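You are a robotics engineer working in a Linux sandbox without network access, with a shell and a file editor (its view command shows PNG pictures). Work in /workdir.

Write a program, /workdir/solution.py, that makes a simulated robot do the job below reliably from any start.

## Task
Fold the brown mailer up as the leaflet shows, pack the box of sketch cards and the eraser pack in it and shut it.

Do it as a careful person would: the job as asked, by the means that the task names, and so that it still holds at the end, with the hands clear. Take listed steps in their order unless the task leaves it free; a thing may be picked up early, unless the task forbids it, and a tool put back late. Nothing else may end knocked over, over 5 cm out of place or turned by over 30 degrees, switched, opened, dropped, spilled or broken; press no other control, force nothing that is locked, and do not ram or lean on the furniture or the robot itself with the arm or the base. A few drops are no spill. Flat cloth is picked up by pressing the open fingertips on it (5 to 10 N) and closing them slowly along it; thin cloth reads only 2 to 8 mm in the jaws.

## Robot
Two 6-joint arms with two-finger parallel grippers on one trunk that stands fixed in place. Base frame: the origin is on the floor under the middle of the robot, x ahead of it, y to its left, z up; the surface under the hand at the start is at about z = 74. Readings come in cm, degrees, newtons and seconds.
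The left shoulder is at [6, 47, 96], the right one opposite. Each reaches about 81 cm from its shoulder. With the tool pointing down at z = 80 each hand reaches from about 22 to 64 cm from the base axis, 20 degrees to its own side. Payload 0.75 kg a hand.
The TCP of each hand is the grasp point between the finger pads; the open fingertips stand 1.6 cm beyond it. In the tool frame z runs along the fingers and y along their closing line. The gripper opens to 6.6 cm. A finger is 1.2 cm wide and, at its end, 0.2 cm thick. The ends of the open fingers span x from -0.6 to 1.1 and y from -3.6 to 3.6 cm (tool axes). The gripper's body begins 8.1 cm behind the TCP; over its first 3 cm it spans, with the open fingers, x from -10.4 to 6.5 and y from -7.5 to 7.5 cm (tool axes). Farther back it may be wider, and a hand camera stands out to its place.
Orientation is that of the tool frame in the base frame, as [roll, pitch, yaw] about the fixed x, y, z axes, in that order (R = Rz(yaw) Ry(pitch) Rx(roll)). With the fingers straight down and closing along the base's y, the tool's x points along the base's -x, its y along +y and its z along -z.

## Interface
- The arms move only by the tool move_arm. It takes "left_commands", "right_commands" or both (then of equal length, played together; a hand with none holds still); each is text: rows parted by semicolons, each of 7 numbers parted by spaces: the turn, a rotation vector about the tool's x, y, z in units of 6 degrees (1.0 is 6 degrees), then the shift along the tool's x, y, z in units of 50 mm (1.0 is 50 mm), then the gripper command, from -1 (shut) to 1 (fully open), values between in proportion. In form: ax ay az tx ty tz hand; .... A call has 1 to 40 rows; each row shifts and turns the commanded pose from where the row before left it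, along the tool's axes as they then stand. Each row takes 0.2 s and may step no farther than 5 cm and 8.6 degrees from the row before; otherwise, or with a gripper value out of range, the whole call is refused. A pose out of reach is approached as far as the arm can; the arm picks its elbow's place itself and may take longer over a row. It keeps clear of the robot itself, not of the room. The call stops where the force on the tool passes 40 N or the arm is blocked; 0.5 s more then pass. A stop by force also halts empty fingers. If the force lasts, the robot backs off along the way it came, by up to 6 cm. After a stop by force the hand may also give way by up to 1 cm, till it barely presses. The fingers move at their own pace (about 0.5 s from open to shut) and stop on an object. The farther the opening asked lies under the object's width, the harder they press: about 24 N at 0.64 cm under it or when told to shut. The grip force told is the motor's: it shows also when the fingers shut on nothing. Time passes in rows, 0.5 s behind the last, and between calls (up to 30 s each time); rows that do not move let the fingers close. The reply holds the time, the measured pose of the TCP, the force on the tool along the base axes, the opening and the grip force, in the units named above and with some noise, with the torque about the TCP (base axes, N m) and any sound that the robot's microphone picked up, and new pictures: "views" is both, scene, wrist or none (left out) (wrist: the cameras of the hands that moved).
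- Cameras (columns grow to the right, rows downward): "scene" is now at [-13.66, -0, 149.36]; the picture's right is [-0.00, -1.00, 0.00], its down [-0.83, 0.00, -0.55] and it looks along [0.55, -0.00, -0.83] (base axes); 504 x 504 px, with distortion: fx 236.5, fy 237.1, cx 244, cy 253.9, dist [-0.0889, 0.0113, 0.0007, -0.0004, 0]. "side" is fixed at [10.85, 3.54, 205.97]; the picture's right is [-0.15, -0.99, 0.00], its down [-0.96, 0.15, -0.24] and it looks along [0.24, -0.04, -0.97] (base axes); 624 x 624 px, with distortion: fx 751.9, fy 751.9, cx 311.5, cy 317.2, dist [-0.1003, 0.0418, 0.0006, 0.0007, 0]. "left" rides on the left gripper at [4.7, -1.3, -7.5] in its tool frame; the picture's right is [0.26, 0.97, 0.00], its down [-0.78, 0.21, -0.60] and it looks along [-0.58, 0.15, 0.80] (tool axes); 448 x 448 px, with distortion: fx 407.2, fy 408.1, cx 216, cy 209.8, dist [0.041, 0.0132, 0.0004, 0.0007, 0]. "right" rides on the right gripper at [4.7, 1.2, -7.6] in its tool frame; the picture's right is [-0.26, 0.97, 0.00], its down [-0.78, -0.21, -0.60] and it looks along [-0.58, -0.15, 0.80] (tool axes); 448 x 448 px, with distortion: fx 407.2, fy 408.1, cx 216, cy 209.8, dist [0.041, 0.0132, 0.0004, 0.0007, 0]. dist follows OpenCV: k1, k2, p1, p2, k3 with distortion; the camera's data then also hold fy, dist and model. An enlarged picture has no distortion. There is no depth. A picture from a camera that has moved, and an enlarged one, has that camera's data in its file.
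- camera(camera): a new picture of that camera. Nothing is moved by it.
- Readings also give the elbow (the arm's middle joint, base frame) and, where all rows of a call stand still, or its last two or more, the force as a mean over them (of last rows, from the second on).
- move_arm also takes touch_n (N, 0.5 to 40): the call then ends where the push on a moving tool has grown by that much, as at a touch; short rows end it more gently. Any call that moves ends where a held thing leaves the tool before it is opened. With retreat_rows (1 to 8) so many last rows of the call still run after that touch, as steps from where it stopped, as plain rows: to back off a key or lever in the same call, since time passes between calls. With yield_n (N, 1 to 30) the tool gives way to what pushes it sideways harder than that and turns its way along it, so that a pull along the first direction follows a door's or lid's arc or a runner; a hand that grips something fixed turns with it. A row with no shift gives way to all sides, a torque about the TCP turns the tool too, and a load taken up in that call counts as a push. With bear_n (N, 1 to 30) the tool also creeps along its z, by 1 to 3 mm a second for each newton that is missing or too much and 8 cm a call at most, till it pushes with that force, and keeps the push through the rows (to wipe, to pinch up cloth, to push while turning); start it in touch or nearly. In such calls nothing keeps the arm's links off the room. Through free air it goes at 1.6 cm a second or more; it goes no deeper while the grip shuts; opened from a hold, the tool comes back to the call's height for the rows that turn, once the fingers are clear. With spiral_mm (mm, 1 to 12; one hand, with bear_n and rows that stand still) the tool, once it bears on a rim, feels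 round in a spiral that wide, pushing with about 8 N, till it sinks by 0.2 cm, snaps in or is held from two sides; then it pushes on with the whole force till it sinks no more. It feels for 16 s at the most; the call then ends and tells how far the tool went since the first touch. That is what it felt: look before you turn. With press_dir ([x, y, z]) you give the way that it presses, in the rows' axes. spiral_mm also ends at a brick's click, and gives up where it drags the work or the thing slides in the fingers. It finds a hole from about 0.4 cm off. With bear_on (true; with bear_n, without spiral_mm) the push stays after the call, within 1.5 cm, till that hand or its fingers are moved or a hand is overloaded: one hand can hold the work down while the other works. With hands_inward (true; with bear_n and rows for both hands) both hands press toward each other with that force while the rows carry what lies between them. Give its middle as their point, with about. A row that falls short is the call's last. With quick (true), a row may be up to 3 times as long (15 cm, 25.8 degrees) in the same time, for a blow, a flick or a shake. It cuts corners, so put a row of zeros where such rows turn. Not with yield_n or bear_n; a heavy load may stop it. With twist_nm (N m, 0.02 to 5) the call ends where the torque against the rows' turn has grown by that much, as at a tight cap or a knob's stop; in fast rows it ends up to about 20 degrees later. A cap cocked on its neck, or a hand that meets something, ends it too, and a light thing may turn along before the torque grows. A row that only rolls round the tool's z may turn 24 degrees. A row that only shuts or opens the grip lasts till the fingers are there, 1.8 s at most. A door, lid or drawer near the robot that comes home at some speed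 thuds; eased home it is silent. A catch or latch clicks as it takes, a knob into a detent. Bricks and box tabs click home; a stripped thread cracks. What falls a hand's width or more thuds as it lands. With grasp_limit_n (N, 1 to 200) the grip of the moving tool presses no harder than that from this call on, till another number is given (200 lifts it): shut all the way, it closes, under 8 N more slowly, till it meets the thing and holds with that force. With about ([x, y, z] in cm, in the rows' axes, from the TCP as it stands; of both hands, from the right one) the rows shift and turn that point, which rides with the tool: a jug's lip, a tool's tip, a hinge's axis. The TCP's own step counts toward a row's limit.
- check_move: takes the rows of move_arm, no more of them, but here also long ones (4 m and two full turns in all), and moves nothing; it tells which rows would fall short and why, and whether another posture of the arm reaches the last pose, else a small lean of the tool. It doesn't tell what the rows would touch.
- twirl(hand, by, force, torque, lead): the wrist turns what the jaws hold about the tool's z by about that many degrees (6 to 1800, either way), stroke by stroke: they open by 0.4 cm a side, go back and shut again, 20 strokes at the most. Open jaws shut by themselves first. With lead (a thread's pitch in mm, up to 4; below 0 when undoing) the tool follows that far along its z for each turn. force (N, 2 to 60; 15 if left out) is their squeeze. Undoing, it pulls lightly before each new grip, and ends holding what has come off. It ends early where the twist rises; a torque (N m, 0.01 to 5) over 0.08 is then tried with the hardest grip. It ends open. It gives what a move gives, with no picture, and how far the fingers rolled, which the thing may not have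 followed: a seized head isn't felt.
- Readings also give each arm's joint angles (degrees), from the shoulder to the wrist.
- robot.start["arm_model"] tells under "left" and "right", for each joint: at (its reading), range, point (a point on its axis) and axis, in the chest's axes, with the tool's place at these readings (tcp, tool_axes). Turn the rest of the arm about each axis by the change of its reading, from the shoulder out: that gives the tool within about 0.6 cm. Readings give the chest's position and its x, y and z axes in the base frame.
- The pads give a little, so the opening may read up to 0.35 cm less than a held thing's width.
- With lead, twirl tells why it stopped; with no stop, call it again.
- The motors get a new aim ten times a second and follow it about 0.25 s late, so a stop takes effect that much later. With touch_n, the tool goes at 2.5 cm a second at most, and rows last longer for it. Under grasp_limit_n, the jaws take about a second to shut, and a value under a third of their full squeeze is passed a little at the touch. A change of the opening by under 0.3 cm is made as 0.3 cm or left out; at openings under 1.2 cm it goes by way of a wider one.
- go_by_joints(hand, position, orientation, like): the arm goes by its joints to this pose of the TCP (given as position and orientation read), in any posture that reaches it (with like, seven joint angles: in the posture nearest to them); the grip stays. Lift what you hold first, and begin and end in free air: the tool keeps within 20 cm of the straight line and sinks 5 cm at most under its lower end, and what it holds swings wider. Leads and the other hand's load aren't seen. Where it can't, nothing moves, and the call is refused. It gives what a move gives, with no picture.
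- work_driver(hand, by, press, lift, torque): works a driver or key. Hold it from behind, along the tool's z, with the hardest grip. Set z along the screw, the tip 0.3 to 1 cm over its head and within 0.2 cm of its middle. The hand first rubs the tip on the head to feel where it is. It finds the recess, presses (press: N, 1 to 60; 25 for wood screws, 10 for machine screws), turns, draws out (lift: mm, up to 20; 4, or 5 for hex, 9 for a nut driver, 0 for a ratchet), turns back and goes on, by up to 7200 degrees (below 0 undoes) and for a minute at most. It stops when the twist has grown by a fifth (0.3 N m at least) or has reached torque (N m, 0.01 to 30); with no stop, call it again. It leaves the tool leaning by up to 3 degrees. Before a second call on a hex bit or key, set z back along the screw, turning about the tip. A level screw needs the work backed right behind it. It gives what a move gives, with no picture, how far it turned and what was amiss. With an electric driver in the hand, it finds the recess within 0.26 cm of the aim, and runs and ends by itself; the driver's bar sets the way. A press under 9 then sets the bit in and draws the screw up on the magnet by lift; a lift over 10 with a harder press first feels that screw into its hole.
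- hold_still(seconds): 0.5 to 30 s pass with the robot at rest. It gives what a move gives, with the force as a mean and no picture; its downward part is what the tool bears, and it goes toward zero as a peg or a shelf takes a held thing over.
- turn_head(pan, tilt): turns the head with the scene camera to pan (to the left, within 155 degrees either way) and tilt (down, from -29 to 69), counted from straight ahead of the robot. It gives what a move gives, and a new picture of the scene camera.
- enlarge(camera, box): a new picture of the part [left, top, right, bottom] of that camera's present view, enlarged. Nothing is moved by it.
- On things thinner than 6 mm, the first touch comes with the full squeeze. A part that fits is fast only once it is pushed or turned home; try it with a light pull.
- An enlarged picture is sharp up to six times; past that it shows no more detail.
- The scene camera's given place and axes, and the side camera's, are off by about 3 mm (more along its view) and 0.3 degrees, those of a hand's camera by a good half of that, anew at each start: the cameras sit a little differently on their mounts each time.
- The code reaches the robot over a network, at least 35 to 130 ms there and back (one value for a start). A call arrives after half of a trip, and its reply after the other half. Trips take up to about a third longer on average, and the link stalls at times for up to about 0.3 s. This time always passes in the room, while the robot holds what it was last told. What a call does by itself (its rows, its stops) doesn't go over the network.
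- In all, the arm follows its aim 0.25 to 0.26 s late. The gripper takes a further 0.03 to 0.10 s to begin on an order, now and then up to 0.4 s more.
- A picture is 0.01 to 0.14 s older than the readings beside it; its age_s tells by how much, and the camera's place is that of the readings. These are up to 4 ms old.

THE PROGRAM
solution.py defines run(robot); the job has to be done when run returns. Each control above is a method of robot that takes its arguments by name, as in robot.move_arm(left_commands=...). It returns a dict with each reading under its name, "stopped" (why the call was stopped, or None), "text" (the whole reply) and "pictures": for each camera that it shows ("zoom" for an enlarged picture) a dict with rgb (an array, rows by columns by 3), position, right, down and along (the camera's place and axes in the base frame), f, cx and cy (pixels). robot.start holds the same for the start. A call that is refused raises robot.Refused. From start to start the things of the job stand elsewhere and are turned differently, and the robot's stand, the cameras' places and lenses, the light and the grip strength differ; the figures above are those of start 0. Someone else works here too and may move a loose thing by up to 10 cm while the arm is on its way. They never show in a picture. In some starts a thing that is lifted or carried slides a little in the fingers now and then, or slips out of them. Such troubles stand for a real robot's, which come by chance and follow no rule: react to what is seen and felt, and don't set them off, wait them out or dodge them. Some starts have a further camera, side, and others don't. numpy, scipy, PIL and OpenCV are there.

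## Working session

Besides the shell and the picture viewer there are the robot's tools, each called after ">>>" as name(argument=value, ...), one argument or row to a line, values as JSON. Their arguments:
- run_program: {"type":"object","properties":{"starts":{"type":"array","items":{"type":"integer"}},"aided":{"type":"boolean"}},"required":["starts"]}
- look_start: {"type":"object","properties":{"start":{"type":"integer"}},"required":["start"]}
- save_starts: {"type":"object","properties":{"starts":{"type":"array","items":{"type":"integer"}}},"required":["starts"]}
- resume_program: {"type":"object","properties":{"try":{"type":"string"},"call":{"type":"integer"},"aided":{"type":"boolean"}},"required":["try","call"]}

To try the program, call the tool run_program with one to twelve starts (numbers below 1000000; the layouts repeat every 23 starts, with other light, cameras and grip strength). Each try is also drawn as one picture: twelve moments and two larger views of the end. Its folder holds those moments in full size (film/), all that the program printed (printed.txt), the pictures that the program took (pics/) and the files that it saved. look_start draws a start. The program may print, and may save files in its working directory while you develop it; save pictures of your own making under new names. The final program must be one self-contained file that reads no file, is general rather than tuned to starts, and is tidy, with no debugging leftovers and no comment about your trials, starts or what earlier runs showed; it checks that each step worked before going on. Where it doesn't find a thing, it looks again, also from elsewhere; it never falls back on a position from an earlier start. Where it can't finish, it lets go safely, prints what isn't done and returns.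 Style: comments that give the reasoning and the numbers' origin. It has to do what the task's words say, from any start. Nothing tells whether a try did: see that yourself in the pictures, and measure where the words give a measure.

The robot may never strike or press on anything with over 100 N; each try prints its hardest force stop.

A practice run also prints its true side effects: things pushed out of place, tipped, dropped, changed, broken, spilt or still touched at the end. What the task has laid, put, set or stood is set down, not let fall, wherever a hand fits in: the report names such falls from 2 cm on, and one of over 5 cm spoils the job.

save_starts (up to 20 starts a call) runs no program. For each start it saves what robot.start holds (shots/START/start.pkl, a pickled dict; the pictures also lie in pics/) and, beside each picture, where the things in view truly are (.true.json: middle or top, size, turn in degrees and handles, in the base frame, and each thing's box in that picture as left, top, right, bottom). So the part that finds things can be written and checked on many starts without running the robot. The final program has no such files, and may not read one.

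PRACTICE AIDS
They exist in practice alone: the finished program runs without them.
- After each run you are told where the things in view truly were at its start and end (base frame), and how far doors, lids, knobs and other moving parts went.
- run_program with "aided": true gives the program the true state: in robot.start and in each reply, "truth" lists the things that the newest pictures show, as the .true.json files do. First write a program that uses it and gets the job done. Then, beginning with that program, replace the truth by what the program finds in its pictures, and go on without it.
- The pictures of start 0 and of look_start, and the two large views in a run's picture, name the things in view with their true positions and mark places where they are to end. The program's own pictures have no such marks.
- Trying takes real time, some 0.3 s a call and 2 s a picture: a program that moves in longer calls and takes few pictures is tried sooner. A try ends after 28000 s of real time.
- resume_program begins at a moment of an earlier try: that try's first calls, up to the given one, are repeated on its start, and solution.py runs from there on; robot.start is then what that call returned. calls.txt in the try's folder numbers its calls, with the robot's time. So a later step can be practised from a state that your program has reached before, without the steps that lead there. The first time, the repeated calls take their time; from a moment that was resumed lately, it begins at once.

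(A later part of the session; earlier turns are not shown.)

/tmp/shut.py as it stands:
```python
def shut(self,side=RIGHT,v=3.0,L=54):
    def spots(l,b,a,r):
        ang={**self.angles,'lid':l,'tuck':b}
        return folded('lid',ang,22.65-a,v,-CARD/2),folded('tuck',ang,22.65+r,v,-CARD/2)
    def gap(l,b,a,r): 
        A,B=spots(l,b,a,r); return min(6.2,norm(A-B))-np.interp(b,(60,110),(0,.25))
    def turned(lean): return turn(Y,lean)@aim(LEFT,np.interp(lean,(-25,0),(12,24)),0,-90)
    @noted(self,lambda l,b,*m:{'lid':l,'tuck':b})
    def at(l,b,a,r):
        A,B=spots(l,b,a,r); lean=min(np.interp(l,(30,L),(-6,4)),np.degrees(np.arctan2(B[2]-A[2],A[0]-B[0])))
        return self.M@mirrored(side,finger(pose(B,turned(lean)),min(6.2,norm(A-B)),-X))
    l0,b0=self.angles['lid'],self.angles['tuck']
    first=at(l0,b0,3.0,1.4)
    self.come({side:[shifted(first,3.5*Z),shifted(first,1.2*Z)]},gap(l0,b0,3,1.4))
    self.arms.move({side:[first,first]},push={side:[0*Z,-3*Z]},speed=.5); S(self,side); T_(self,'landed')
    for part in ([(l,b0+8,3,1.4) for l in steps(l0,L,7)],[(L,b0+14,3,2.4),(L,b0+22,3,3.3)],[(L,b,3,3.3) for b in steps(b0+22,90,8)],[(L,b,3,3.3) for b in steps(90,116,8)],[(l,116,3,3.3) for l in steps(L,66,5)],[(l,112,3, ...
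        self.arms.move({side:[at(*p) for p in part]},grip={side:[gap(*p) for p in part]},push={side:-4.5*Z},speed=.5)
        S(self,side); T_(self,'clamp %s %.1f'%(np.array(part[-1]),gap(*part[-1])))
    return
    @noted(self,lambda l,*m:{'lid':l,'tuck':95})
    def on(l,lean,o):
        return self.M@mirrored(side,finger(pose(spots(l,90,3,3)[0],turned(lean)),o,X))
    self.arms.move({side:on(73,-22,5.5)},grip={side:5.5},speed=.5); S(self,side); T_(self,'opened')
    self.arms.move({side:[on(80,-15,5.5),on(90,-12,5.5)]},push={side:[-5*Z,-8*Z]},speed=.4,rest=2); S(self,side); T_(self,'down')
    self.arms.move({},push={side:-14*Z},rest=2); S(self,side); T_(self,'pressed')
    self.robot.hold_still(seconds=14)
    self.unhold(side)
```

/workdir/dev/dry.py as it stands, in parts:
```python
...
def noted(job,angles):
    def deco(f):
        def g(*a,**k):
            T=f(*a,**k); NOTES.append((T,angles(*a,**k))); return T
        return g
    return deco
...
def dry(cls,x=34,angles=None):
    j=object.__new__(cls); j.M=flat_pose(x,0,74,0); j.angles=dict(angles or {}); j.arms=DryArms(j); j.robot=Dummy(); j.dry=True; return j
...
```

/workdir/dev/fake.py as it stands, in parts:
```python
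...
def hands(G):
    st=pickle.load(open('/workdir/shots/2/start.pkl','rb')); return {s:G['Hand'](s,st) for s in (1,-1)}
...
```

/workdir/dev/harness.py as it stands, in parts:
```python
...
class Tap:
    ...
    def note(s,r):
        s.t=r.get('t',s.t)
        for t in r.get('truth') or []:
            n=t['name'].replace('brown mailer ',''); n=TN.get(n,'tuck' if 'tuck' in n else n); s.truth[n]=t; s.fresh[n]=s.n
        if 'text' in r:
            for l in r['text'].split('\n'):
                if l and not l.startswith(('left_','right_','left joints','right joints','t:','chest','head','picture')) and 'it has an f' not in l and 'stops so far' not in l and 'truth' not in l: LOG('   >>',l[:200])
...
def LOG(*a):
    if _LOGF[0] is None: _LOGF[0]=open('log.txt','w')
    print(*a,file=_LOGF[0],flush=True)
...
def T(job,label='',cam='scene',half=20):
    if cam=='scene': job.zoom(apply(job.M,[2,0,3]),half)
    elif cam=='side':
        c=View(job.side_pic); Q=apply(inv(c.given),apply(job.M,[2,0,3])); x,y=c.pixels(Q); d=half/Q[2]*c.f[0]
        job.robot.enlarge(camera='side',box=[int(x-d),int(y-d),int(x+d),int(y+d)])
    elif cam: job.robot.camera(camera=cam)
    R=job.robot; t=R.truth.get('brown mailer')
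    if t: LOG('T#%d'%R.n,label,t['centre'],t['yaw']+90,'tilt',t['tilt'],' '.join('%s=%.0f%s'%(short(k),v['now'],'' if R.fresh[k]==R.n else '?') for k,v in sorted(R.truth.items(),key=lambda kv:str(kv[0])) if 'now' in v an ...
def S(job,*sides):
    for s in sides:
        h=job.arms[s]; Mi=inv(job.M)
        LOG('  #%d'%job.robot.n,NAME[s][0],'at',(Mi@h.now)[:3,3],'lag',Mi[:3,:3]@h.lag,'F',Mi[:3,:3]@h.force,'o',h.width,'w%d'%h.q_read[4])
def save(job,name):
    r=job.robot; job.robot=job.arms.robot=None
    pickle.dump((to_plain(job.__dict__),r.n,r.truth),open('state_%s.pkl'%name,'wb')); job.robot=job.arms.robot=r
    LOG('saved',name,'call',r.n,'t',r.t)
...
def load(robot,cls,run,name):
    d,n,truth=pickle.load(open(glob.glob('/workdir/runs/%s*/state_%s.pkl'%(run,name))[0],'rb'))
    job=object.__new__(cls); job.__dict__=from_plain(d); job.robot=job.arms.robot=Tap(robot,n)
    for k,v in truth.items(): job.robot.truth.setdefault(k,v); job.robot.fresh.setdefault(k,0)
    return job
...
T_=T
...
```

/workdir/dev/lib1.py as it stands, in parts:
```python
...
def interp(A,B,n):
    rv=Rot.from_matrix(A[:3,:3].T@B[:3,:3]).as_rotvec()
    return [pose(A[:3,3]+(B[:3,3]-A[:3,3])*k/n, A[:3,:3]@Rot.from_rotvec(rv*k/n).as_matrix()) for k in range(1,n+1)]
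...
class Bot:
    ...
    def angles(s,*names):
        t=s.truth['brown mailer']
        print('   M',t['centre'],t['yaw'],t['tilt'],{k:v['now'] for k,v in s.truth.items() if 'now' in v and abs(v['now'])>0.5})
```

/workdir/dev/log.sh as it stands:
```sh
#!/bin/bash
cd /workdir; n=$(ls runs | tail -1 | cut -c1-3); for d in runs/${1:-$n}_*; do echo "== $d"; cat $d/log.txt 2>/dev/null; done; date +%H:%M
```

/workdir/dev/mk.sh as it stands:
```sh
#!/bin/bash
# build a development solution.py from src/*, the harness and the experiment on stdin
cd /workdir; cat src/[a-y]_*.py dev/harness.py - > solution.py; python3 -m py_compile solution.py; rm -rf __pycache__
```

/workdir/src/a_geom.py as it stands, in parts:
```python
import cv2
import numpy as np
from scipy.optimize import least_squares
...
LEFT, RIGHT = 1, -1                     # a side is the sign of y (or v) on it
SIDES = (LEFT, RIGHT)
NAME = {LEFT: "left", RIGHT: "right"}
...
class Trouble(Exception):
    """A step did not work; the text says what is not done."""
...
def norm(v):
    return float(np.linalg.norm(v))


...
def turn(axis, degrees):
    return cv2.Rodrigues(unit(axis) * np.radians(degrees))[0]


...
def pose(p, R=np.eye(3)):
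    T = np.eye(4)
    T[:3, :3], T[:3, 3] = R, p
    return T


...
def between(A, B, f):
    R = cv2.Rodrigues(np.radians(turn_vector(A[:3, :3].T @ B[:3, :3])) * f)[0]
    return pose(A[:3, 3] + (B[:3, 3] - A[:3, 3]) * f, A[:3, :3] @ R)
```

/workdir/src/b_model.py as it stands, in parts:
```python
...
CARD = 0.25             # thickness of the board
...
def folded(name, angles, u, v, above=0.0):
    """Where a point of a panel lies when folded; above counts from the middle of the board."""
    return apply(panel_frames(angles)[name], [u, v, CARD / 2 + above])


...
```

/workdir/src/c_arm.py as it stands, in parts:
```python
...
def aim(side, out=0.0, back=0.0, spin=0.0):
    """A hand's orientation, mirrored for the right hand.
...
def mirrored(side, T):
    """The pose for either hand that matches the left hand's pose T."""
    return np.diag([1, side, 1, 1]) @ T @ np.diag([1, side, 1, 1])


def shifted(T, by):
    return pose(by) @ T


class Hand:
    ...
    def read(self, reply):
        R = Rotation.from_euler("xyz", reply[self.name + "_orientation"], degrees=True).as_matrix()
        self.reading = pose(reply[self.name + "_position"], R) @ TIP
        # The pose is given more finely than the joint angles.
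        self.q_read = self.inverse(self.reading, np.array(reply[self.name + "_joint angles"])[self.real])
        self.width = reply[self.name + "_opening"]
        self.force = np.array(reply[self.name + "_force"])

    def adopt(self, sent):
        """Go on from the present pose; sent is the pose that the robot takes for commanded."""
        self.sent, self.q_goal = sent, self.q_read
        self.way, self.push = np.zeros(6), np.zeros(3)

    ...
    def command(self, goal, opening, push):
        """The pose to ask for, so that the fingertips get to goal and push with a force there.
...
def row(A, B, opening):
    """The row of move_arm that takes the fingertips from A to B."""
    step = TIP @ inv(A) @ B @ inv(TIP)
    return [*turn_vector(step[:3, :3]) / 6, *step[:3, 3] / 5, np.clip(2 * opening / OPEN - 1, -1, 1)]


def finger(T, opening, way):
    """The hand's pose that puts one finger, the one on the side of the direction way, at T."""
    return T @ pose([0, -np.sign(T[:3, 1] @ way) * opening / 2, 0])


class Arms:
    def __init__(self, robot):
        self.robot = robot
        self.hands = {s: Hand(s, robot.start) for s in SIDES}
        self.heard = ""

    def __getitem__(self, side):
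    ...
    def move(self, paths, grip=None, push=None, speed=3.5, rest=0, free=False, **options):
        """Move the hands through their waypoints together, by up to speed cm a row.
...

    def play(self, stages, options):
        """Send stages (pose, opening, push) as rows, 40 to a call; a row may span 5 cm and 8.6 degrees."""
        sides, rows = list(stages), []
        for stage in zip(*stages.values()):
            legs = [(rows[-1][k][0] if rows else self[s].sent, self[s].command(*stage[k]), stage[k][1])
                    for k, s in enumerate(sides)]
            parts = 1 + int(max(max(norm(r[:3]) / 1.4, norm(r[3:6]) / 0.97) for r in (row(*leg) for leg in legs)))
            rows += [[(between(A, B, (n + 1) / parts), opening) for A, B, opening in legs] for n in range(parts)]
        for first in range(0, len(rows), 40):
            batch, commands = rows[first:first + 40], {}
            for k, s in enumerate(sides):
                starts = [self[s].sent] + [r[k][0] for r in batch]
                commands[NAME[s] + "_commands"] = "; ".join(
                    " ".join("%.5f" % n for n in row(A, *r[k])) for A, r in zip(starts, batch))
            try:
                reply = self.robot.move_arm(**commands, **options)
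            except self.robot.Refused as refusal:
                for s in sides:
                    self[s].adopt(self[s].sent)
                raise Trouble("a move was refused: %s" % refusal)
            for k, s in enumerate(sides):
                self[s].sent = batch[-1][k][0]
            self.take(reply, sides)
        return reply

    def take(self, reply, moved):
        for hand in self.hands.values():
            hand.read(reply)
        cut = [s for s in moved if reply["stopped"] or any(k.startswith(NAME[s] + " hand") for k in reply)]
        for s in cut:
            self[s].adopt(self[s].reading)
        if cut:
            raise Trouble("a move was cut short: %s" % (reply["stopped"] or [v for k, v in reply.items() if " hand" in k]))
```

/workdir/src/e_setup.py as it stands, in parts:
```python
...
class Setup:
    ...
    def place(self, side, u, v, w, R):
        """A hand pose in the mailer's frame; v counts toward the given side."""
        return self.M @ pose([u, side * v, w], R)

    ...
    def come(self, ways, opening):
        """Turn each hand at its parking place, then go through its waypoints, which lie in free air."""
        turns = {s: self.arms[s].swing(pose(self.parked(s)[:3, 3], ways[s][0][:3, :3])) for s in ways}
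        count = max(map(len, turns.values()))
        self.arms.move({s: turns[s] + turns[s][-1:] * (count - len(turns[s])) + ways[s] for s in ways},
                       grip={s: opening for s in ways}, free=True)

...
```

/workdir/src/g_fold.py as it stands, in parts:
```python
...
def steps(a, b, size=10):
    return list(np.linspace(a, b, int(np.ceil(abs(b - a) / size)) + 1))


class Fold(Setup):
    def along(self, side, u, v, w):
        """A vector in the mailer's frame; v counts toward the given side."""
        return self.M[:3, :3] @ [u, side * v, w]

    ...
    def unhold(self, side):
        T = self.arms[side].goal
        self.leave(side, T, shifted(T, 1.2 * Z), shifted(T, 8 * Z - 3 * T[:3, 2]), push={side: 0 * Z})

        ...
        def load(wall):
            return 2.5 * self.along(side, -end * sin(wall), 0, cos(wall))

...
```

View /workdir/pics/m.png

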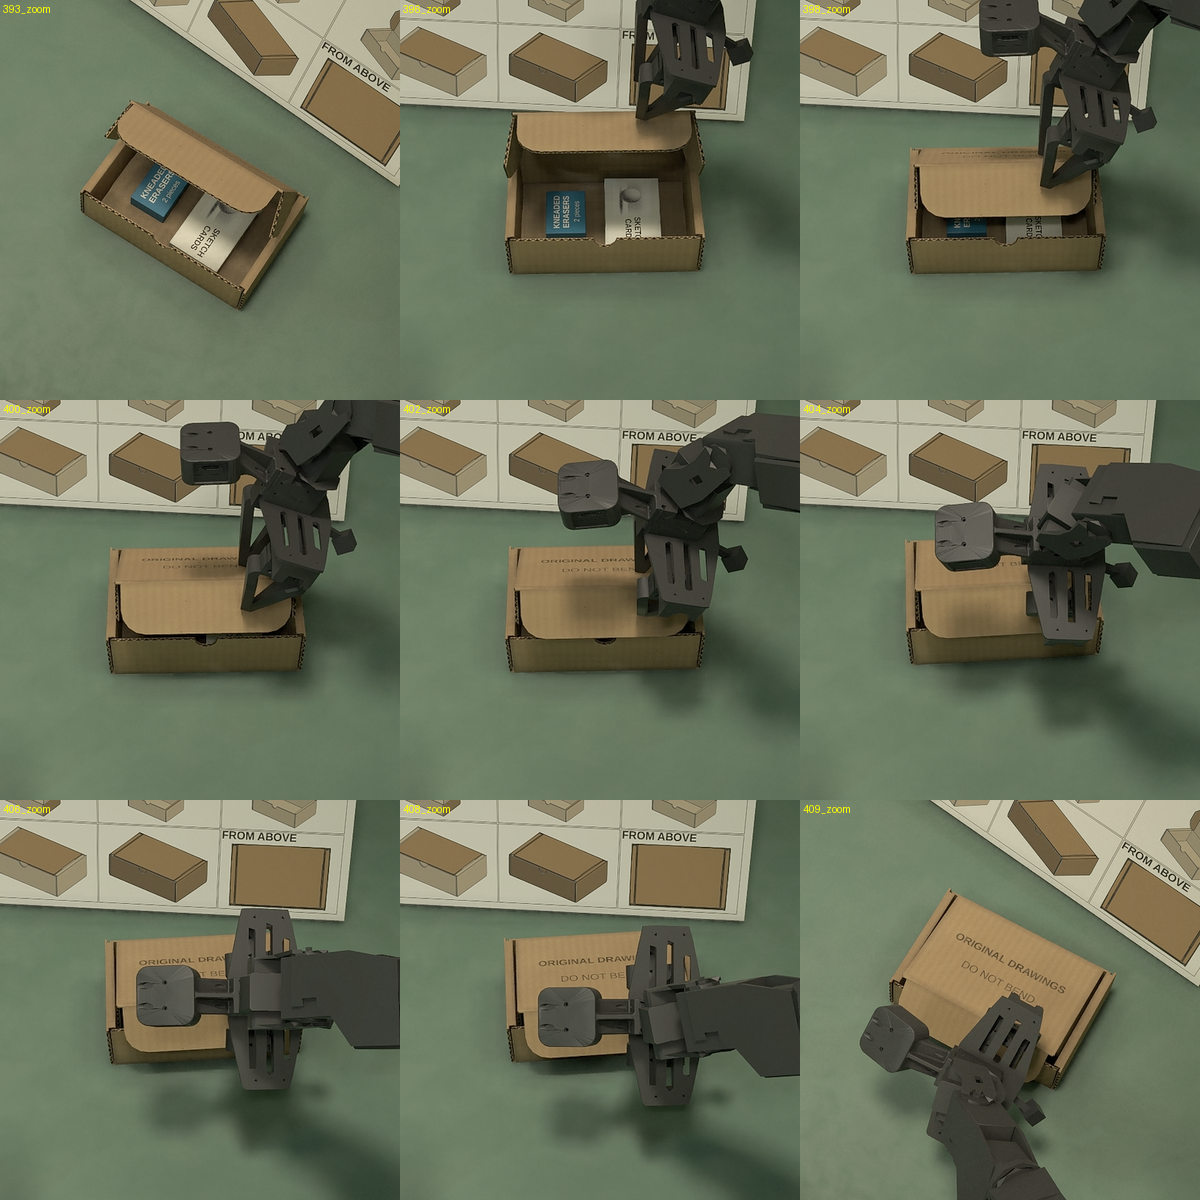

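```bash
cd /workdir && sed -i 's/L=54/L=45/; s/push={side:-4.5\*Z}/push={side:-2*Z}/; s/\[0\*Z,-3\*Z\]/[0*Z,-2*Z]/; s/(l,b0+8,3,1.4)/(l,b0+22,3,1.4)/; s/(L,b0+14,3,2.4)/(L,b0+22,3,2.4)/' /tmp/shut.py && sed -i 's/\[(l,116,3,3.3) for l in steps(L,66,5)\]/[(l,116,3,3.3) for l in steps(L,58,5)],[(l,116,3,3.3) for l in steps(58,66,5)]/' /tmp/shut.py
python3 dev/dry.py <<'EOF'
exec(open('/tmp/shut.py').read())
A={'front':90,'back':90,'lid':27,'tuck':44}
for s in SIDES: A.update({('outer',s):89.5,('rim',s):80,('inner',s):99,('front ear',s):89.5,('back ear',s):89.5,('wing',s):88})
j=dry(Fold,47,A); shut(j)
EOF
(cat /tmp/shut.py; cat <<'EOF'
def run(robot):
    j=load(robot,Fold,'044','wings'); T(j,'start',cam=None)
    shut(j); T(j,'',cam='side'); save(j,'clamp')
EOF
) | dev/mk.sh
```

```text
(no output)
```

>>> resume_program(
  try="044_start2",
  call=324,
  aided=true,
)

```text
start 2: the program ran to its end; ended at 801 s after 18 calls; force stops 0; side effects: mailer lid is still touched; mailer flap is still touched; picture: runs/047_start2/film.png
truly, at the start (base frame, cm): brown mailer middle [36.1, 1.2, 74.1], turned -97.0 degrees; box of sketch cards middle [46.7, -21.0, 74.9], turned 114.0 degrees; brown mailer inside top [36.5, 1.1, 74.3], turned -97.0 degrees; eraser pack middle [49.8, 29.0, 74.9], turned 160.0 degrees; brown mailer right wall top middle [34.3, -13.7, 74.1], turned to 0.0 degrees (shut 90.0, open 0.0); brown mailer right outer wall middle [34.7, -10.7, 74.1], turned to -0.0 degrees (shut 90.0, open 0.0); brown mailer right inner wall middle [34.0, -16.6, 74.1], turned to 0.0 degrees (shut 90.0, open 0.0); brown mailer right front ear middle [26.3, -9.3, 74.1], turned to -0.0 degrees (shut 90.0, open 0.0); brown mailer right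 back ear middle [43.1, -11.3, 74.1], turned to 0.0 degrees (shut 90.0, open 0.0); brown mailer left front ear middle [29.1, 13.7, 74.1], turned to -0.0 degrees (shut 90.0, open 0.0); brown mailer left outer wall middle [37.5, 13.1, 74.1], turned to -0.0 degrees (shut 90.0, open 0.0); brown mailer left wall top middle [37.9, 16.1, 74.1], turned to 0.0 degrees (shut 90.0, open 0.0); brown mailer front wall middle [27.6, 2.2, 74.1], turned to 0.0 degrees (shut 90.0, open 0.0); brown mailer left inner wall middle [38.2, 19.0, 74.1], turned to 0.0 degrees (shut 90.0, open 0.0); brown mailer back wall middle [44.6, 0.2, 74.1], turned to -0.0 degrees (shut 90.0, open 0.0); brown mailer right lid wing middle [51.9, -10.9, 74.1], turned to 0.0 degrees (shut 90.0, open 0.0)
truly, at the end (base frame, cm): brown mailer middle [49.9, 0.5, 74.1], turned -85.0 degrees; box of sketch cards middle [50.1, -2.5, 75.2], turned -176.0 degrees; brown mailer inside top [50.3, 0.5, 74.3], turned -85.0 degrees; eraser pack middle [49.8, 4.5, 75.2], turned 5.0 degrees; brown mailer tuck flap middle [43.2, -0.1, 80.1], turned to 68.0 degrees (shut 90.0, open 0.0); brown mailer front wall middle [44.0, 0.0, 76.8], turned to 90.0 degrees (shut 90.0, open 0.0); brown mailer lid middle [50.0, 0.5, 80.7], turned to 75.7 degrees (shut 90.0, open 0.0); brown mailer right front ear middle [47.4, -8.8, 76.7], turned to 89.5 degrees (shut 90.0, open 0.0); brown mailer right lid wing middle [50.2, -7.8, 78.9], turned to 88.3 degrees (shut 90.0, open 0.0); brown mailer right wall top middle [50.7, -8.5, 79.5], turned to 86.1 degrees (shut 90.0, open 0.0); brown mailer right inner wall middle [50.7, -8.1, 76.9], turned to 93.1 degrees (shut 90.0, open 0.0); brown mailer right outer wall middle [50.7, -8.8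, 76.8], turned to 89.5 degrees (shut 90.0, open 0.0); brown mailer left lid wing middle [48.7, 8.7, 78.9], turned to 88.3 degrees (shut 90.0, open 0.0); brown mailer back wall middle [55.7, 1.0, 76.8], turned to 91.5 degrees (shut 90.0, open 0.0); brown mailer left wall top middle [49.1, 9.5, 79.5], turned to 86.0 degrees (shut 90.0, open 0.0); brown mailer left inner wall middle [49.1, 9.1, 76.9], turned to 93.2 degrees (shut 90.0, open 0.0)
truly, parts that move: brown mailer right wall top turns from 90 (shut) to 0 (open) degrees: 0 at the start, 0 to 86.1 on the way, 86.1 at the end; brown mailer right outer wall turns from 90 (shut) to 0 (open) degrees: -0 at the start, -0 to 89.5 on the way, 89.5 at the end; brown mailer right inner wall turns from 90 (shut) to 0 (open) degrees: 0 at the start, 0 to 98.5 on the way, 93.1 at the end; brown mailer right front ear turns from 90 (shut) to 0 (open) degrees: -0 at the start, -0 to 89.5 on the way, 89.5 at the end; brown mailer right back ear turns from 90 (shut) to 0 (open) degrees: 0 at the start, 0 to 0 on the way, 0 at the end; brown mailer left front ear turns from 90 (shut) to 0 (open) degrees: -0 at the start, -0 to 89.5 on the way, 89.5 at the end; brown mailer left outer wall turns from 90 (shut) to 0 (open) degrees: -0 at the start, -0 to 89.5 on the way, 89.4 at the end; brown mailer left wall top turns from 90 (shut) to 0 (open) degrees: 0 at the start, 0 to 86 on the way, 86 at the end
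```

```bash
cd /workdir && dev/log.sh | sed 's/[BF]E[lr]=90?* //g;s/Ou[lr]=[0-9]*?* //g;s/\(In\|Rm\)[lr]=[0-9]*?* //g'
```

```text
== runs/047_start2
T#324 start [47.8, 0.0, 74.1] 1.0 tilt 0 Wgr=78 Wgl=78 back=90? front=90? lid=27? tuck=44
  #326 r at [ 1.54 -3.08 16.05] lag [0.03 0.08 0.39] F [1.82 1.88 5.3 ] o 4.19 w62
T#327 landed [47.8, 0.0, 74.1] 1.0 tilt 0 Wgr=78 Wgl=78 back=91 front=90 lid=27 tuck=66
  #328 r at [-0.75 -3.21 13.83] lag [-0.85  0.21 -0.84] F [-3.72 -2.27  7.1 ] o 3.96 w62
T#329 clamp [45.  66.4  3.   1.4] 3.9 [47.9, 0.0, 74.1] 1.0 tilt 0 Wgr=80 Wgl=80 back=90 front=90 lid=30 tuck=90
  #330 r at [-2.4  -3.22 11.92] lag [-0.22  0.22  0.32] F [5.95 5.85 0.7 ] o 5.43 w60
T#331 clamp [45.  66.4  3.   3.3] 5.4 [47.9, 0.0, 74.1] 1.0 tilt 0 Wgr=86 Wgl=86 back=90 front=90 lid=43 tuck=79
  #332 r at [-2.59 -2.99 11.1 ] lag [ 0.29 -0.01  0.29] F [3.74 4.47 1.7 ] o 4.49 w52
T#333 clamp [45.  90.   3.   3.3] 4.5 [48.2, 0.2, 74.1] 2.0 tilt 0 Wgr=87 Wgl=87 back=91 front=90 lid=52 tuck=81
  #334 r at [-2.15 -2.82 10.8 ] lag [ 0.47 -0.18  0.17] F [3.14 4.67 1.4 ] o 3.24 w42
T#335 clamp [ 45.  116.    3.    3.3] 3.3 [49.3, 0.4, 74.1] 4.0 tilt 0 Wgr=88 Wgl=88 back=91 front=90 lid=55 tuck=84
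  #336 r at [-3.09 -2.9   8.96] lag [ 0.35 -0.1   0.16] F [2.13 3.78 0.9 ] o 3.22 w32
T#337 clamp [ 58.  116.    3.    3.3] 3.3 [49.4, 0.4, 74.1] 4.0 tilt 0 Wgr=88 Wgl=88 back=91 front=90 lid=66 tuck=80
  #338 r at [-3.61 -2.85  7.62] lag [ 0.45 -0.15  0.26] F [-0.38  1.9   3.7 ] o 3.22 w27
T#339 clamp [ 66.  116.    3.    3.3] 3.3 [49.4, 0.4, 74.1] 4.0 tilt 0 Wgr=88 Wgl=88 back=91 front=90 lid=72 tuck=78
  #340 r at [-3.75 -2.99  6.83] lag [ 0.26 -0.01  0.08] F [1.11 1.09 4.1 ] o 3.54 w27
T#341 clamp [ 72.  112.    3.    3.3] 3.5 [49.9, 0.5, 74.1] 5.0 tilt 0 Wgr=88 Wgl=88 back=92 front=90 lid=76 tuck=68
T#342  [49.9, 0.5, 74.1] 5.0 tilt 0 Wgr=88 Wgl=88 back=92 front=90 lid=76 tuck=68
saved clamp call 342 t 801.1
06:22
```

```bash
cd /workdir && sed -i 's/v=3.0,L=45/v=1.5,L=50/; s/    first=at(l0,b0,3.0,1.4)/    self.hold(-side,self.place(-side,-.5,9.1,5.65,aim(-side,32,-5,90)),0,16); S(self,-side); T_(self,"held")\n    first=at(l0,b0,3.0,1.4)/; s/push={side:-2\*Z}/push={side:[-np.interp(p[1],(66,90),(2.5,1.5))*Z+self.along(side,np.interp(p[1],(66,100),(0,2.5)),0,0) for p in part]}/; s/(l,b0+22,3,1.4)/(l,b0+30,3,1.4)/' /tmp/shut.py 
python3 dev/dry.py <<'EOF'
exec(open('/tmp/shut.py').read())
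A={'front':90,'back':90,'lid':27,'tuck':44}
for s in SIDES: A.update({('outer',s):89.5,('rim',s):80,('inner',s):99,('front ear',s):89.5,('back ear',s):89.5,('wing',s):80})
j=dry(Fold,47,A); shut(j)
EOF
(cat /tmp/shut.py; cat <<'EOF'
def run(robot):
    j=load(robot,Fold,'044','wings'); T(j,'start',cam=None)
    shut(j); T(j,'',cam='side'); save(j,'clamp')
EOF
) | dev/mk.sh
```

```text
come:579 [36] l:Wgl/f=-0.2@34
hold:683 [6] l:lid/cam=0.8@2 l:Wgl/f=-0.1@0 l:Wgl/cam=0.9@2
come:579 [17] r:reach=0.4@14
shut:18 [14] l:lid/cam=0.8@2 l:Wgl/f=-0.2@6 l:Wgl/cam=0.9@2
shut:18 [4] l:Wgl/f=-0.0@0
shut:18 [6] l:Wgl/f=-0.0@0
shut:18 [7] l:Wgl/f=-0.0@0
shut:18 [5] l:Wgl/f=-0.0@0
shut:18 [5] l:Wgl/f=0.1@0
```

```bash
cd /workdir && python3 dev/dry.py <<'EOF'
A={'front':90,'back':90,'lid':27,'tuck':44}
for s in SIDES: A.update({('outer',s):89.5,('rim',s):80,('inner',s):99,('front ear',s):89.5,('back ear',s):89.5,('wing',s):78})
for u,out,back,spin in ((-.5,42,0,90),(-.5,42,0,0),(-.5,42,0,180),(-2,38,-10,90),(-2,42,0,135),(-2,42,0,45)):
  for l,w in ((27,78),(55,88)):
    j=dry(Fold,47,A); j.angles.update({'lid':l,('wing',1):w}); print('--',u,out,back,spin,l)
    T=j.place(1,u,9.1,5.65,aim(1,out,back,spin)); j.arms.quiet=True
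    j.come({1:[shifted(T,3*Z)@pose(-6*Z)]},0); j.arms.quiet=False; j.arms.move({1:[shifted(T,Z)@pose(-1*Z),T]},speed=.6); print(j.arms[1].q_goal.astype(int))
EOF
```

```text
-- -0.5 42 0 90 27
[29 40 90 59 42 76]
-- -0.5 42 0 90 55
[29 40 90 59 42 76]
-- -0.5 42 0 0 27
[ 29  40  89  58  42 -12]
-- -0.5 42 0 0 55
[ 29  40  89  58  42 -12]
-- -0.5 42 0 180 27
come:579 [53] l:limit6=0.5@44
:0 [16] l:limit6=2.6@0
[ 30  39  90  59  42 166]
-- -0.5 42 0 180 55
come:579 [53] l:limit6=0.5@44
:0 [16] l:limit6=2.6@0
[ 30  39  90  59  42 166]
-- -2 38 -10 90 27
[ 34  34 100  63  26  74]
-- -2 38 -10 90 55
[ 34  34 100  63  26  74]
-- -2 42 0 135 27
[ 31  38  94  61  40 119]
-- -2 42 0 135 55
[ 31  38  94  61  40 119]
-- -2 42 0 45 27
[30 38 93 60 41 30]
-- -2 42 0 45 55
[30 38 93 60 41 30]
```

```bash
cd /workdir && sed -i 's/aim(-side,32,-5,90)/aim(-side,42,0,90)/' /tmp/shut.py 
(cat /tmp/shut.py; cat <<'EOF'
def run(robot):
    j=load(robot,Fold,'044','wings'); T(j,'start',cam=None)
    shut(j); T(j,'',cam='side'); save(j,'clamp')
EOF
) | dev/mk.sh
```

```text
(no output)
```

>>> resume_program(
  try="044_start2",
  call=324,
  aided=true,
)

```text
start 2: the program ran to its end; ended at 813 s after 22 calls; force stops 0; side effects: mailer lid is still touched; mailer flap is still touched; picture: runs/048_start2/film.png
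truly, at the start (base frame, cm): brown mailer middle [36.1, 1.2, 74.1], turned -97.0 degrees; box of sketch cards middle [46.7, -21.0, 74.9], turned 114.0 degrees; brown mailer inside top [36.5, 1.1, 74.3], turned -97.0 degrees; eraser pack middle [49.8, 29.0, 74.9], turned 160.0 degrees; brown mailer right wall top middle [34.3, -13.7, 74.1], turned to 0.0 degrees (shut 90.0, open 0.0); brown mailer right outer wall middle [34.7, -10.7, 74.1], turned to -0.0 degrees (shut 90.0, open 0.0); brown mailer right inner wall middle [34.0, -16.6, 74.1], turned to 0.0 degrees (shut 90.0, open 0.0); brown mailer right front ear middle [26.3, -9.3, 74.1], turned to -0.0 degrees (shut 90.0, open 0.0); brown mailer right back ear middle [43.1, -11.3, 74.1], turned to 0.0 degrees (shut 90.0, open 0.0); brown mailer left front ear middle [29.1, 13.7, 74.1], turned to -0.0 degrees (shut 90.0, open 0.0); brown mailer left outer wall middle [37.5, 13.1, 74.1], turned to -0.0 degrees (shut 90.0, open 0.0); brown mailer left wall top middle [37.9, 16.1, 74.1], turned to 0.0 degrees (shut 90.0, open 0.0); brown mailer front wall middle [27.6, 2.2, 74.1], turned to 0.0 degrees (shut 90.0, open 0.0); brown mailer left inner wall middle [38.2, 19.0, 74.1], turned to 0.0 degrees (shut 90.0, open 0.0); brown mailer back wall middle [44.6, 0.2, 74.1], turned to -0.0 degrees (shut 90.0, open 0.0); brown mailer right lid wing middle [51.9, -10.9, 74.1], turned to 0.0 degrees (shut 90.0, open 0.0)
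truly, at the end (base frame, cm): brown mailer middle [51.2, -0.8, 74.2], turned -88.0 degrees; box of sketch cards middle [51.2, -3.7, 75.2], turned -179.0 degrees; eraser pack middle [51.2, 3.3, 75.2], turned 2.0 degrees; brown mailer tuck flap middle [44.5, -1.0, 80.1], turned to 66.7 degrees (shut 90.0, open 0.0); brown mailer front wall middle [45.3, -1.0, 76.8], turned to 90.0 degrees (shut 90.0, open 0.0); brown mailer left outer wall middle [50.9, 8.5, 76.8], turned to 89.5 degrees (shut 90.0, open 0.0); brown mailer left inner wall middle [51.0, 7.8, 76.9], turned to 92.4 degrees (shut 90.0, open 0.0); brown mailer left lid wing middle [50.6, 7.4, 78.9], turned to 88.3 degrees (shut 90.0, open 0.0); brown mailer left wall top middle [51.0, 8.2, 79.5], turned to 86.8 degrees (shut 90.0, open 0.0); brown mailer lid middle [51.4, -0.8, 80.7], turned to 75.6 degrees (shut 90.0, open 0.0); brown mailer right lid wing middle [51.1, -9.1, 78.9], turned to 88.3 degrees (shut 90.0, open 0.0); brown mailer right front ear middle [48.2, -9.9, 76.7], turned to 89.5 degrees (shut 90.0, open 0.0); brown mailer right wall top middle [51.5, -9.8, 79.5], turned to 86.9 degrees (shut 90.0, open 0.0); brown mailer right inner wall middle [51.5, -9.4, 76.9], turned to 92.3 degrees (shut 90.0, open 0.0); brown mailer right outer wall middle [51.5, -10.2, 76.8], turned to 89.5 degrees (shut 90.0, open 0.0); brown mailer back wall middle [57.1, -0.6, 76.8], turned to 91.5 degrees (shut 90.0, open 0.0)
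truly, parts that move: brown mailer right wall top turns from 90 (shut) to 0 (open) degrees: 0 at the start, 0 to 86.9 on the way, 86.9 at the end; brown mailer right outer wall turns from 90 (shut) to 0 (open) degrees: -0 at the start, -0 to 89.5 on the way, 89.5 at the end; brown mailer right inner wall turns from 90 (shut) to 0 (open) degrees: 0 at the start, 0 to 98.5 on the way, 92.3 at the end; brown mailer right front ear turns from 90 (shut) to 0 (open) degrees: -0 at the start, -0 to 89.5 on the way, 89.5 at the end; brown mailer right back ear turns from 90 (shut) to 0 (open) degrees: 0 at the start, 0 to 0 on the way, 0 at the end; brown mailer left front ear turns from 90 (shut) to 0 (open) degrees: -0 at the start, -0 to 89.5 on the way, 89.5 at the end; brown mailer left outer wall turns from 90 (shut) to 0 (open) degrees: -0 at the start, -0 to 89.5 on the way, 89.5 at the end; brown mailer left wall top turns from 90 (shut) to 0 (open) degrees: 0 at the start, 0 to 86.8 on the way, 86.8 at the end
```

```bash
cd /workdir && dev/log.sh | sed 's/[BF]E[lr]=90?* //g;s/Ou[lr]=[0-9]*?* //g;s/\(In\|Rm\)[lr]=[0-9]*?* //g'
```

```text
== runs/048_start2
T#324 start [47.8, 0.0, 74.1] 1.0 tilt 0 Wgr=78 Wgl=78 back=90? front=90? lid=27? tuck=44
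  #327 l at [-1.94 10.46  2.39] lag [ 1.44 -1.36  3.26] F [ 1.2  -0.31  1.  ] o 0.0 w40
T#328 held [48.7, -0.9, 74.1] -1.0 tilt 0 Wgr=79? Wgl=79 back=90 front=90 lid=30 tuck=44
  #330 r at [ 1.45 -1.55 15.79] lag [0.12 0.05 0.65] F [-3.03 -3.17  1.7 ] o 4.16 w65
T#331 landed [48.7, -0.9, 74.1] -1.0 tilt 0 Wgr=79 Wgl=79 back=90 front=90 lid=30 tuck=63
  #332 r at [-1.95 -1.85 11.8 ] lag [-0.26  0.35  0.17] F [-2.7  -0.48  5.5 ] o 3.66 w61
T#333 clamp [50.  74.4  3.   1.4] 3.7 [48.8, -0.9, 74.1] -1.0 tilt 0 Wgr=87 Wgl=87 back=90? front=90 lid=49 tuck=77
  #334 r at [-2.75 -1.89 10.71] lag [-0.43  0.39  0.53] F [6.96 6.44 0.8 ] o 5.38 w59
T#335 clamp [50.  66.4  3.   3.3] 5.4 [48.8, -0.9, 74.1] -1.0 tilt 0 Wgr=88 Wgl=88 back=90? front=90 lid=53 tuck=66
  #336 r at [-2.47 -1.89 10.41] lag [-0.32  0.39  0.23] F [2.53 3.58 0.9 ] o 4.39 w48
T#337 clamp [50.  90.   3.   3.3] 4.5 [49.2, -0.9, 74.1] -1.0 tilt 0 Wgr=88 Wgl=88 back=90? front=90 lid=55 tuck=79
  #338 r at [-1.53 -2.02 10.22] lag [-0.62  0.52  0.06] F [2.65 5.48 0.3 ] o 3.36 w40
T#339 clamp [ 50.  116.    3.    3.3] 3.3 [50.7, -0.9, 74.1] 1.0 tilt 0 Wgr=88 Wgl=88 back=90? front=90 lid=58 tuck=80
  #340 r at [-2.05 -2.04  9.04] lag [-0.69  0.54  0.07] F [3.85 5.87 0.7 ] o 3.33 w34
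T#341 clamp [ 58.  116.    3.    3.3] 3.3 [50.8, -0.8, 74.1] 1.0 tilt 0 Wgr=88 Wgl=88 back=90? front=90 lid=64 tuck=78
  #342 r at [-2.52 -2.01  7.95] lag [-0.65  0.51 -0.07] F [ 0.1 -0.   4.3] o 3.33 w29
T#343 clamp [ 66.  116.    3.    3.3] 3.3 [50.9, -0.8, 74.1] 1.0 tilt 0 Wgr=88 Wgl=88 back=91 front=90 lid=70 tuck=76
  #344 r at [-2.74 -2.07  6.92] lag [-0.75  0.57 -0.01] F [0.1 0.2 3.4] o 3.36 w28
T#345 clamp [ 72.  112.    3.    3.3] 3.5 [51.2, -0.8, 74.1] 2.0 tilt 0 Wgr=88 Wgl=88 back=92? front=90 lid=76 tuck=67
T#346  [51.2, -0.8, 74.2] 2.0 tilt 0 Wgr=88 Wgl=88 back=92? front=90 lid=76 tuck=67
saved clamp call 346 t 812.9
06:24
```

```bash
cd /workdir && cat > /tmp/shut.py <<'EOF'
def shut(self,side=RIGHT,v=2.0,L=52):
    def spots(l,b,a,r):
        ang={**self.angles,'lid':l,'tuck':b}
        return folded('lid',ang,22.65-a,v,-CARD/2),folded('tuck',ang,22.65+r,v,-CARD/2)
    def gap(l,b,a,r): 
        A,B=spots(l,b,a,r); return min(6.2,norm(A-B))
    def turned(lean): return turn(Y,lean)@aim(LEFT,np.interp(lean,(-25,0),(14,24)),0,-90)
    @noted(self,lambda l,b,*m:{'lid':l,'tuck':b})
    def at(l,b,a,r):
        A,B=spots(l,b,a,r); lean=min(np.interp(l,(30,L),(-6,4)),np.degrees(np.arctan2(B[2]-A[2],A[0]-B[0])))
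        return self.M@mirrored(side,finger(pose(B,turned(lean)),min(6.2,norm(A-B)),-X))
    def go(part,push):
        self.arms.move({side:[at(*p) for p in part]},grip={side:[gap(*p) for p in part]},push={side:push},speed=.5)
        S(self,side); T_(self,'clamp %s %.1f'%(np.array(part[-1]),gap(*part[-1])))
    l0,b0=self.angles['lid'],self.angles['tuck']
    first=at(l0,b0,3.0,1.2)
    self.come({side:[shifted(first,3.5*Z),shifted(first,1.2*Z)]},gap(l0,b0,3,1.2))
    self.arms.move({side:[first,first]},push={side:[0*Z,-3*Z]},speed=.5)
    go([(l,b0+25,3,1.2) for l in steps(l0,L,7)],-3*Z)
    self.angles.update({'lid':L,'tuck':b0+25,('wing',1):88,('wing',-1):88})
    H=self.place(-side,-.5,9.15,5.6,aim(-side,20,-3,90))
    self.come({-side:[shifted(H,self.along(-side,0,4,6)),shifted(H,self.along(-side,0,1,1))]},0)
    self.arms.move({-side:[shifted(H,.6*Z),H,H]},push={-side:[0*Z,0*Z,-16*Z]},speed=.5); S(self,-side); T_(self,'held')
    go([(L,b0+22,3,2.4),(L,b0+22,3,3.4)],-2*Z)
    go([(L,b,3,3.4) for b in steps(b0+22,90,8)],self.along(side,1.5,0,-1.5))
    go([(L,b,3,3.4) for b in steps(90,116,8)],self.along(side,2,0,-1.5))
    go([(l,116,3,3.4) for l in steps(L,64,5)],self.along(side,2,0,-2))
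    go([(l,112,3,3.4) for l in steps(64,72,4)],self.along(side,1.5,0,-2))
    S(self,-side)
    return
    @noted(self,lambda l,*m:{'lid':l,'tuck':95})
    def on(l,lean,o):
        return self.M@mirrored(side,finger(pose(spots(l,90,3,3)[0],turned(lean)),o,X))
    self.arms.move({side:on(73,-22,5.5)},grip={side:5.5},speed=.5); S(self,side); T_(self,'opened')
    self.arms.move({side:[on(80,-15,5.5),on(90,-12,5.5)]},push={side:[-5*Z,-8*Z]},speed=.4,rest=2); S(self,side); T_(self,'down')
    self.arms.move({},push={side:-14*Z},rest=2); S(self,side); T_(self,'pressed')
    self.robot.hold_still(seconds=14)
    self.unhold(side)
EOF
python3 dev/dry.py <<'EOF'
exec(open('/tmp/shut.py').read())
A={'front':90,'back':90,'lid':27,'tuck':44}
for s in SIDES: A.update({('outer',s):89.5,('rim',s):80,('inner',s):99,('front ear',s):89.5,('back ear',s):89.5,('wing',s):80})
j=dry(Fold,47,A); shut(j)
EOF
(cat /tmp/shut.py; cat <<'EOF'
def run(robot):
    j=load(robot,Fold,'044','wings'); T(j,'start',cam=None)
    shut(j); T(j,'',cam='side'); save(j,'clamp')
EOF
) | dev/mk.sh
```

```text
come:579 [17] r:reach=0.8@14
```

>>> resume_program(
  try="044_start2",
  call=324,
  aided=true,
)

```text
start 2: the program crashed; ended at 791 s after 3 calls; force stops 0; side effects: mailer lid is still touched; mailer flap is still touched; picture: runs/049_start2/film.png
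truly, at the start (base frame, cm): brown mailer middle [36.1, 1.2, 74.1], turned -97.0 degrees; box of sketch cards middle [46.7, -21.0, 74.9], turned 114.0 degrees; brown mailer inside top [36.5, 1.1, 74.3], turned -97.0 degrees; eraser pack middle [49.8, 29.0, 74.9], turned 160.0 degrees; brown mailer right wall top middle [34.3, -13.7, 74.1], turned to 0.0 degrees (shut 90.0, open 0.0); brown mailer right outer wall middle [34.7, -10.7, 74.1], turned to -0.0 degrees (shut 90.0, open 0.0); brown mailer right inner wall middle [34.0, -16.6, 74.1], turned to 0.0 degrees (shut 90.0, open 0.0); brown mailer right front ear middle [26.3, -9.3, 74.1], turned to -0.0 degrees (shut 90.0, open 0.0); brown mailer right back ear middle [43.1, -11.3, 74.1], turned to 0.0 degrees (shut 90.0, open 0.0); brown mailer left front ear middle [29.1, 13.7, 74.1], turned to -0.0 degrees (shut 90.0, open 0.0); brown mailer left outer wall middle [37.5, 13.1, 74.1], turned to -0.0 degrees (shut 90.0, open 0.0); brown mailer left wall top middle [37.9, 16.1, 74.1], turned to 0.0 degrees (shut 90.0, open 0.0); brown mailer front wall middle [27.6, 2.2, 74.1], turned to 0.0 degrees (shut 90.0, open 0.0); brown mailer left inner wall middle [38.2, 19.0, 74.1], turned to 0.0 degrees (shut 90.0, open 0.0); brown mailer back wall middle [44.6, 0.2, 74.1], turned to -0.0 degrees (shut 90.0, open 0.0); brown mailer right lid wing middle [51.9, -10.9, 74.1], turned to 0.0 degrees (shut 90.0, open 0.0)
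truly, at the end (base frame, cm): brown mailer middle [48.1, -0.1, 74.1], turned -88.0 degrees; box of sketch cards middle [48.4, -3.0, 75.2], turned -179.0 degrees; brown mailer inside top [48.5, -0.1, 74.3], turned -88.0 degrees; eraser pack middle [48.4, 3.8, 75.2], turned 2.0 degrees; brown mailer tuck flap middle [43.6, -0.2, 85.4], turned to 84.7 degrees (shut 90.0, open 0.0); brown mailer lid middle [49.6, 0.0, 83.2], turned to 48.2 degrees (shut 90.0, open 0.0); brown mailer right lid wing middle [48.5, -8.4, 81.9], turned to 87.1 degrees (shut 90.0, open 0.0); brown mailer right wall top middle [48.3, -9.1, 79.5], turned to 86.8 degrees (shut 90.0, open 0.0); brown mailer front wall middle [42.2, -0.2, 76.8], turned to 90.0 degrees (shut 90.0, open 0.0); brown mailer right inner wall middle [48.3, -8.7, 76.9], turned to 92.4 degrees (shut 90.0, open 0.0); brown mailer right front ear middle [45.0, -9.2, 76.7], turned to 89.5 degrees (shut 90.0, open 0.0); brown mailer left lid wing middle [48.0, 8.2, 81.9], turned to 87.1 degrees (shut 90.0, open 0.0); brown mailer right outer wall middle [48.3, -9.4, 76.8], turned to 89.4 degrees (shut 90.0, open 0.0); brown mailer back wall middle [53.9, 0.1, 76.8], turned to 90.5 degrees (shut 90.0, open 0.0); brown mailer left wall top middle [47.8, 8.9, 79.5], turned to 86.6 degrees (shut 90.0, open 0.0); brown mailer left inner wall middle [47.8, 8.6, 76.9], turned to 92.6 degrees (shut 90.0, open 0.0)
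truly, parts that move: brown mailer right wall top turns from 90 (shut) to 0 (open) degrees: 0 at the start, 0 to 86.8 on the way, 86.8 at the end; brown mailer right outer wall turns from 90 (shut) to 0 (open) degrees: -0 at the start, -0 to 89.5 on the way, 89.4 at the end; brown mailer right inner wall turns from 90 (shut) to 0 (open) degrees: 0 at the start, 0 to 98.5 on the way, 92.4 at the end; brown mailer right front ear turns from 90 (shut) to 0 (open) degrees: -0 at the start, -0 to 89.5 on the way, 89.5 at the end; brown mailer right back ear turns from 90 (shut) to 0 (open) degrees: 0 at the start, 0 to 0 on the way, 0 at the end; brown mailer left front ear turns from 90 (shut) to 0 (open) degrees: -0 at the start, -0 to -0 on the way, -0 at the end; brown mailer left outer wall turns from 90 (shut) to 0 (open) degrees: -0 at the start, -0 to 89.5 on the way, 89.5 at the end; brown mailer left wall top turns from 90 (shut) to 0 (open) degrees: 0 at the start, 0 to 86.6 on the way, 86.6 at the end
Traceback (most recent call last):
  File "solution.py", line 1008, in run
    shut(j); T(j,'',cam='side'); save(j,'clamp')
    ~~~~^^^
  File "solution.py", line 986, in shut
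    go([(l,b0+25,3,1.2) for l in steps(l0,L,7)],-3*Z)
    ~~^^^^^^^^^^^^^^^^^^^^^^^^^^^^^^^^^^^^^^^^^^^^^^^
  File "solution.py", line 980, in go
    self.arms.move({side:[at(*p) for p in part]},grip={side:[gap(*p) for p in part]},push={side:push},speed=.5)
    ~~~~~~~~~~~~~~^^^^^^^^^^^^^^^^^^^^^^^^^^^^^^^^^^^^^^^^^^^^^^^^^^^^^^^^^^^^^^^^^^^^^^^^^^^^^^^^^^^^^^^^^^^^^
  File "solution.py", line 335, in move
    reply = self.play({s: r + r[-1:] * (rest + free) for s, r in rows.items()}, options)
  File "solution.py", line 362, in play
    self.take(reply, sides)
    ~~~~~~~~~^^^^^^^^^^^^^^
  File "solution.py", line 372, in take
    raise Trouble("a move was cut short: %s" % (reply["stopped"] or [v for k, v in reply.items() if " hand" in k]))
<run_path>.Trouble: a move was cut short: stopped in row 14 (right hand): the held thing left the tool; the commanded pose is now the measured one
```

```bash
cd /workdir && dev/log.sh | sed 's/[BF]E[lr]=90?* //g;s/Ou[lr]=[0-9]*?* //g;s/\(In\|Rm\)[lr]=[0-9]*?* //g'
```

```text
== runs/049_start2
T#324 start [47.8, 0.0, 74.1] 1.0 tilt 0 Wgr=78 Wgl=78 back=90? front=90? lid=27? tuck=44
   >> stopped in row 14 (right hand): the held thing left the tool; the commanded pose is now the measured one
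06:26
```

```bash
cd /workdir && python3 - <<'EOF'
p='src/c_arm.py'; s=open(p).read()
a=s.index("    def play(self"); 
s=s[:a]+'''    def play(self, stages, options):
        """Send stages (pose, opening, push) as rows, 40 to a call."""
        sides = list(stages)
        aims = [[(self[s].command(*stage[k]), stage[k][1]) for k, s in enumerate(sides)]
                for stage in zip(*stages.values())]
        for _ in range(60):
            aims = split([self[s].sent for s in sides], aims)
            batch, commands = aims[:40], {}
            for k, s in enumerate(sides):
                starts = [self[s].sent] + [r[k][0] for r in batch]
                commands[NAME[s] + "_commands"] = "; ".join(
                    " ".join("%.5f" % n for n in row(A, *r[k])) for A, r in zip(starts, batch))
            try:
                reply = self.robot.move_arm(**commands, **options)
            except self.robot.Refused as refusal:
                for s in sides:
                    self[s].adopt(self[s].sent)
                raise Trouble("a move was refused: %s" % refusal)
            self.take(reply)
            why = reply["stopped"] or ""
            # Card that springs off a finger ends the call as a lost load does; the rows go on from there.
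            sprung = re.match(r"stopped in row (\\d+).*left the tool", why)
            for k, s in enumerate(sides):
                self[s].sent = self[s].reading if why else batch[-1][k][0]
            short = [text for key, text in reply.items() if key.startswith(("left hand", "right hand"))]
            if short or why and (self.carrying or not sprung):
                for s in sides:
                    self[s].adopt(self[s].reading)
                raise Trouble("a move was cut short: %s" % (why or short[0]))
            aims = aims[int(sprung.group(1)) - 1 if sprung else 40:]
            if not aims:
                return reply
        raise Trouble("a move was stopped again and again")

    def take(self, reply):
        for hand in self.hands.values():
            hand.read(reply)
        self.clicks += str(reply.get("heard", "")).count("click")
'''
s=s.replace('''        self.heard = ""
''','''        self.carrying = False
        self.clicks = 0
''')
s=s.replace('''def finger(T,''','''def split(starts, aims):
    """Add aims (for each hand a pose and an opening) in between, as a row may span 5 cm and 8.6 degrees."""
    parted = []
    for ends in aims:
        rows = [row(A, *end) for A, end in zip(starts, ends)]
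        parts = 1 + int(max(max(norm(r[:3]) / 1.4, norm(r[3:6]) / 0.97) for r in rows))
        parted += [[(between(A, B, (n + 1) / parts), opening) for A, (B, opening) in zip(starts, ends)]
                   for n in range(parts)]
        starts = [B for B, _ in ends]
    return parted


def finger(T,''')
open(p,'w').write(s)
p='src/a_geom.py'; s=open(p).read(); s=s.replace("import cv2\n","import re\n\nimport cv2\n",1); open(p,'w').write(s)
p='dev/harness.py'; s=open(p).read()
s=s.replace("    for k,v in truth.items(): job.robot.truth.setdefault","    job.arms.__dict__.setdefault('carrying',False); job.arms.__dict__.setdefault('clicks',0)\n    for k,v in truth.items(): job.robot.truth.setdefault")
s=s.replace("        if 'text' in r:","        if r.get('stopped') or 'heard' in r.get('text',''): LOG('   keys',[k for k in r if not k.startswith(('left_','right_'))])\n        if 'text' in r:")
open(p,'w').write(s)
EOF
grep -rh "hand" runs/0*/log.txt | grep ">>" | cut -c1-220 | sed 's/[0-9.]\+/N/g' | sort | uniq -c | sort -rn | head -20
(cat /tmp/shut.py; cat <<'EOF'
def run(robot):
    j=load(robot,Fold,'044','wings'); T(j,'start',cam=None)
    shut(j); T(j,'',cam='side'); save(j,'clamp')
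EOF
) | dev/mk.sh
```

```text
      4    >> stopped in row N (right hand): the force on the tool passed its limit at N N (the readings are from after the stop); the commanded pose is now the measured one
      2    >> stopped in row N (right hand): the held thing left the tool; the commanded pose is now the measured one
      2    >> stopped in row N (left hand): the force on the tool passed its limit at N N (the readings are from after the stop); the commanded pose is now the measured one
      2    >> right hand out of reach, approached as far as the arm can: row N (row N: the arm would meet the robot's body; short by N cm and N degrees)
      1    >> stopped in row N (left hand): the arm was blocked; the commanded pose is now the measured one
      1    >> right hand out of reach, approached as far as the arm can: row N (row N: joint N at its end (N is at the shoulder); short by N cm and N degrees)
      1    >> left hand out of reach, approached as far as the arm can: row N (row N: joint N at its end (N is at the shoulder); short by N cm and N degrees)
```

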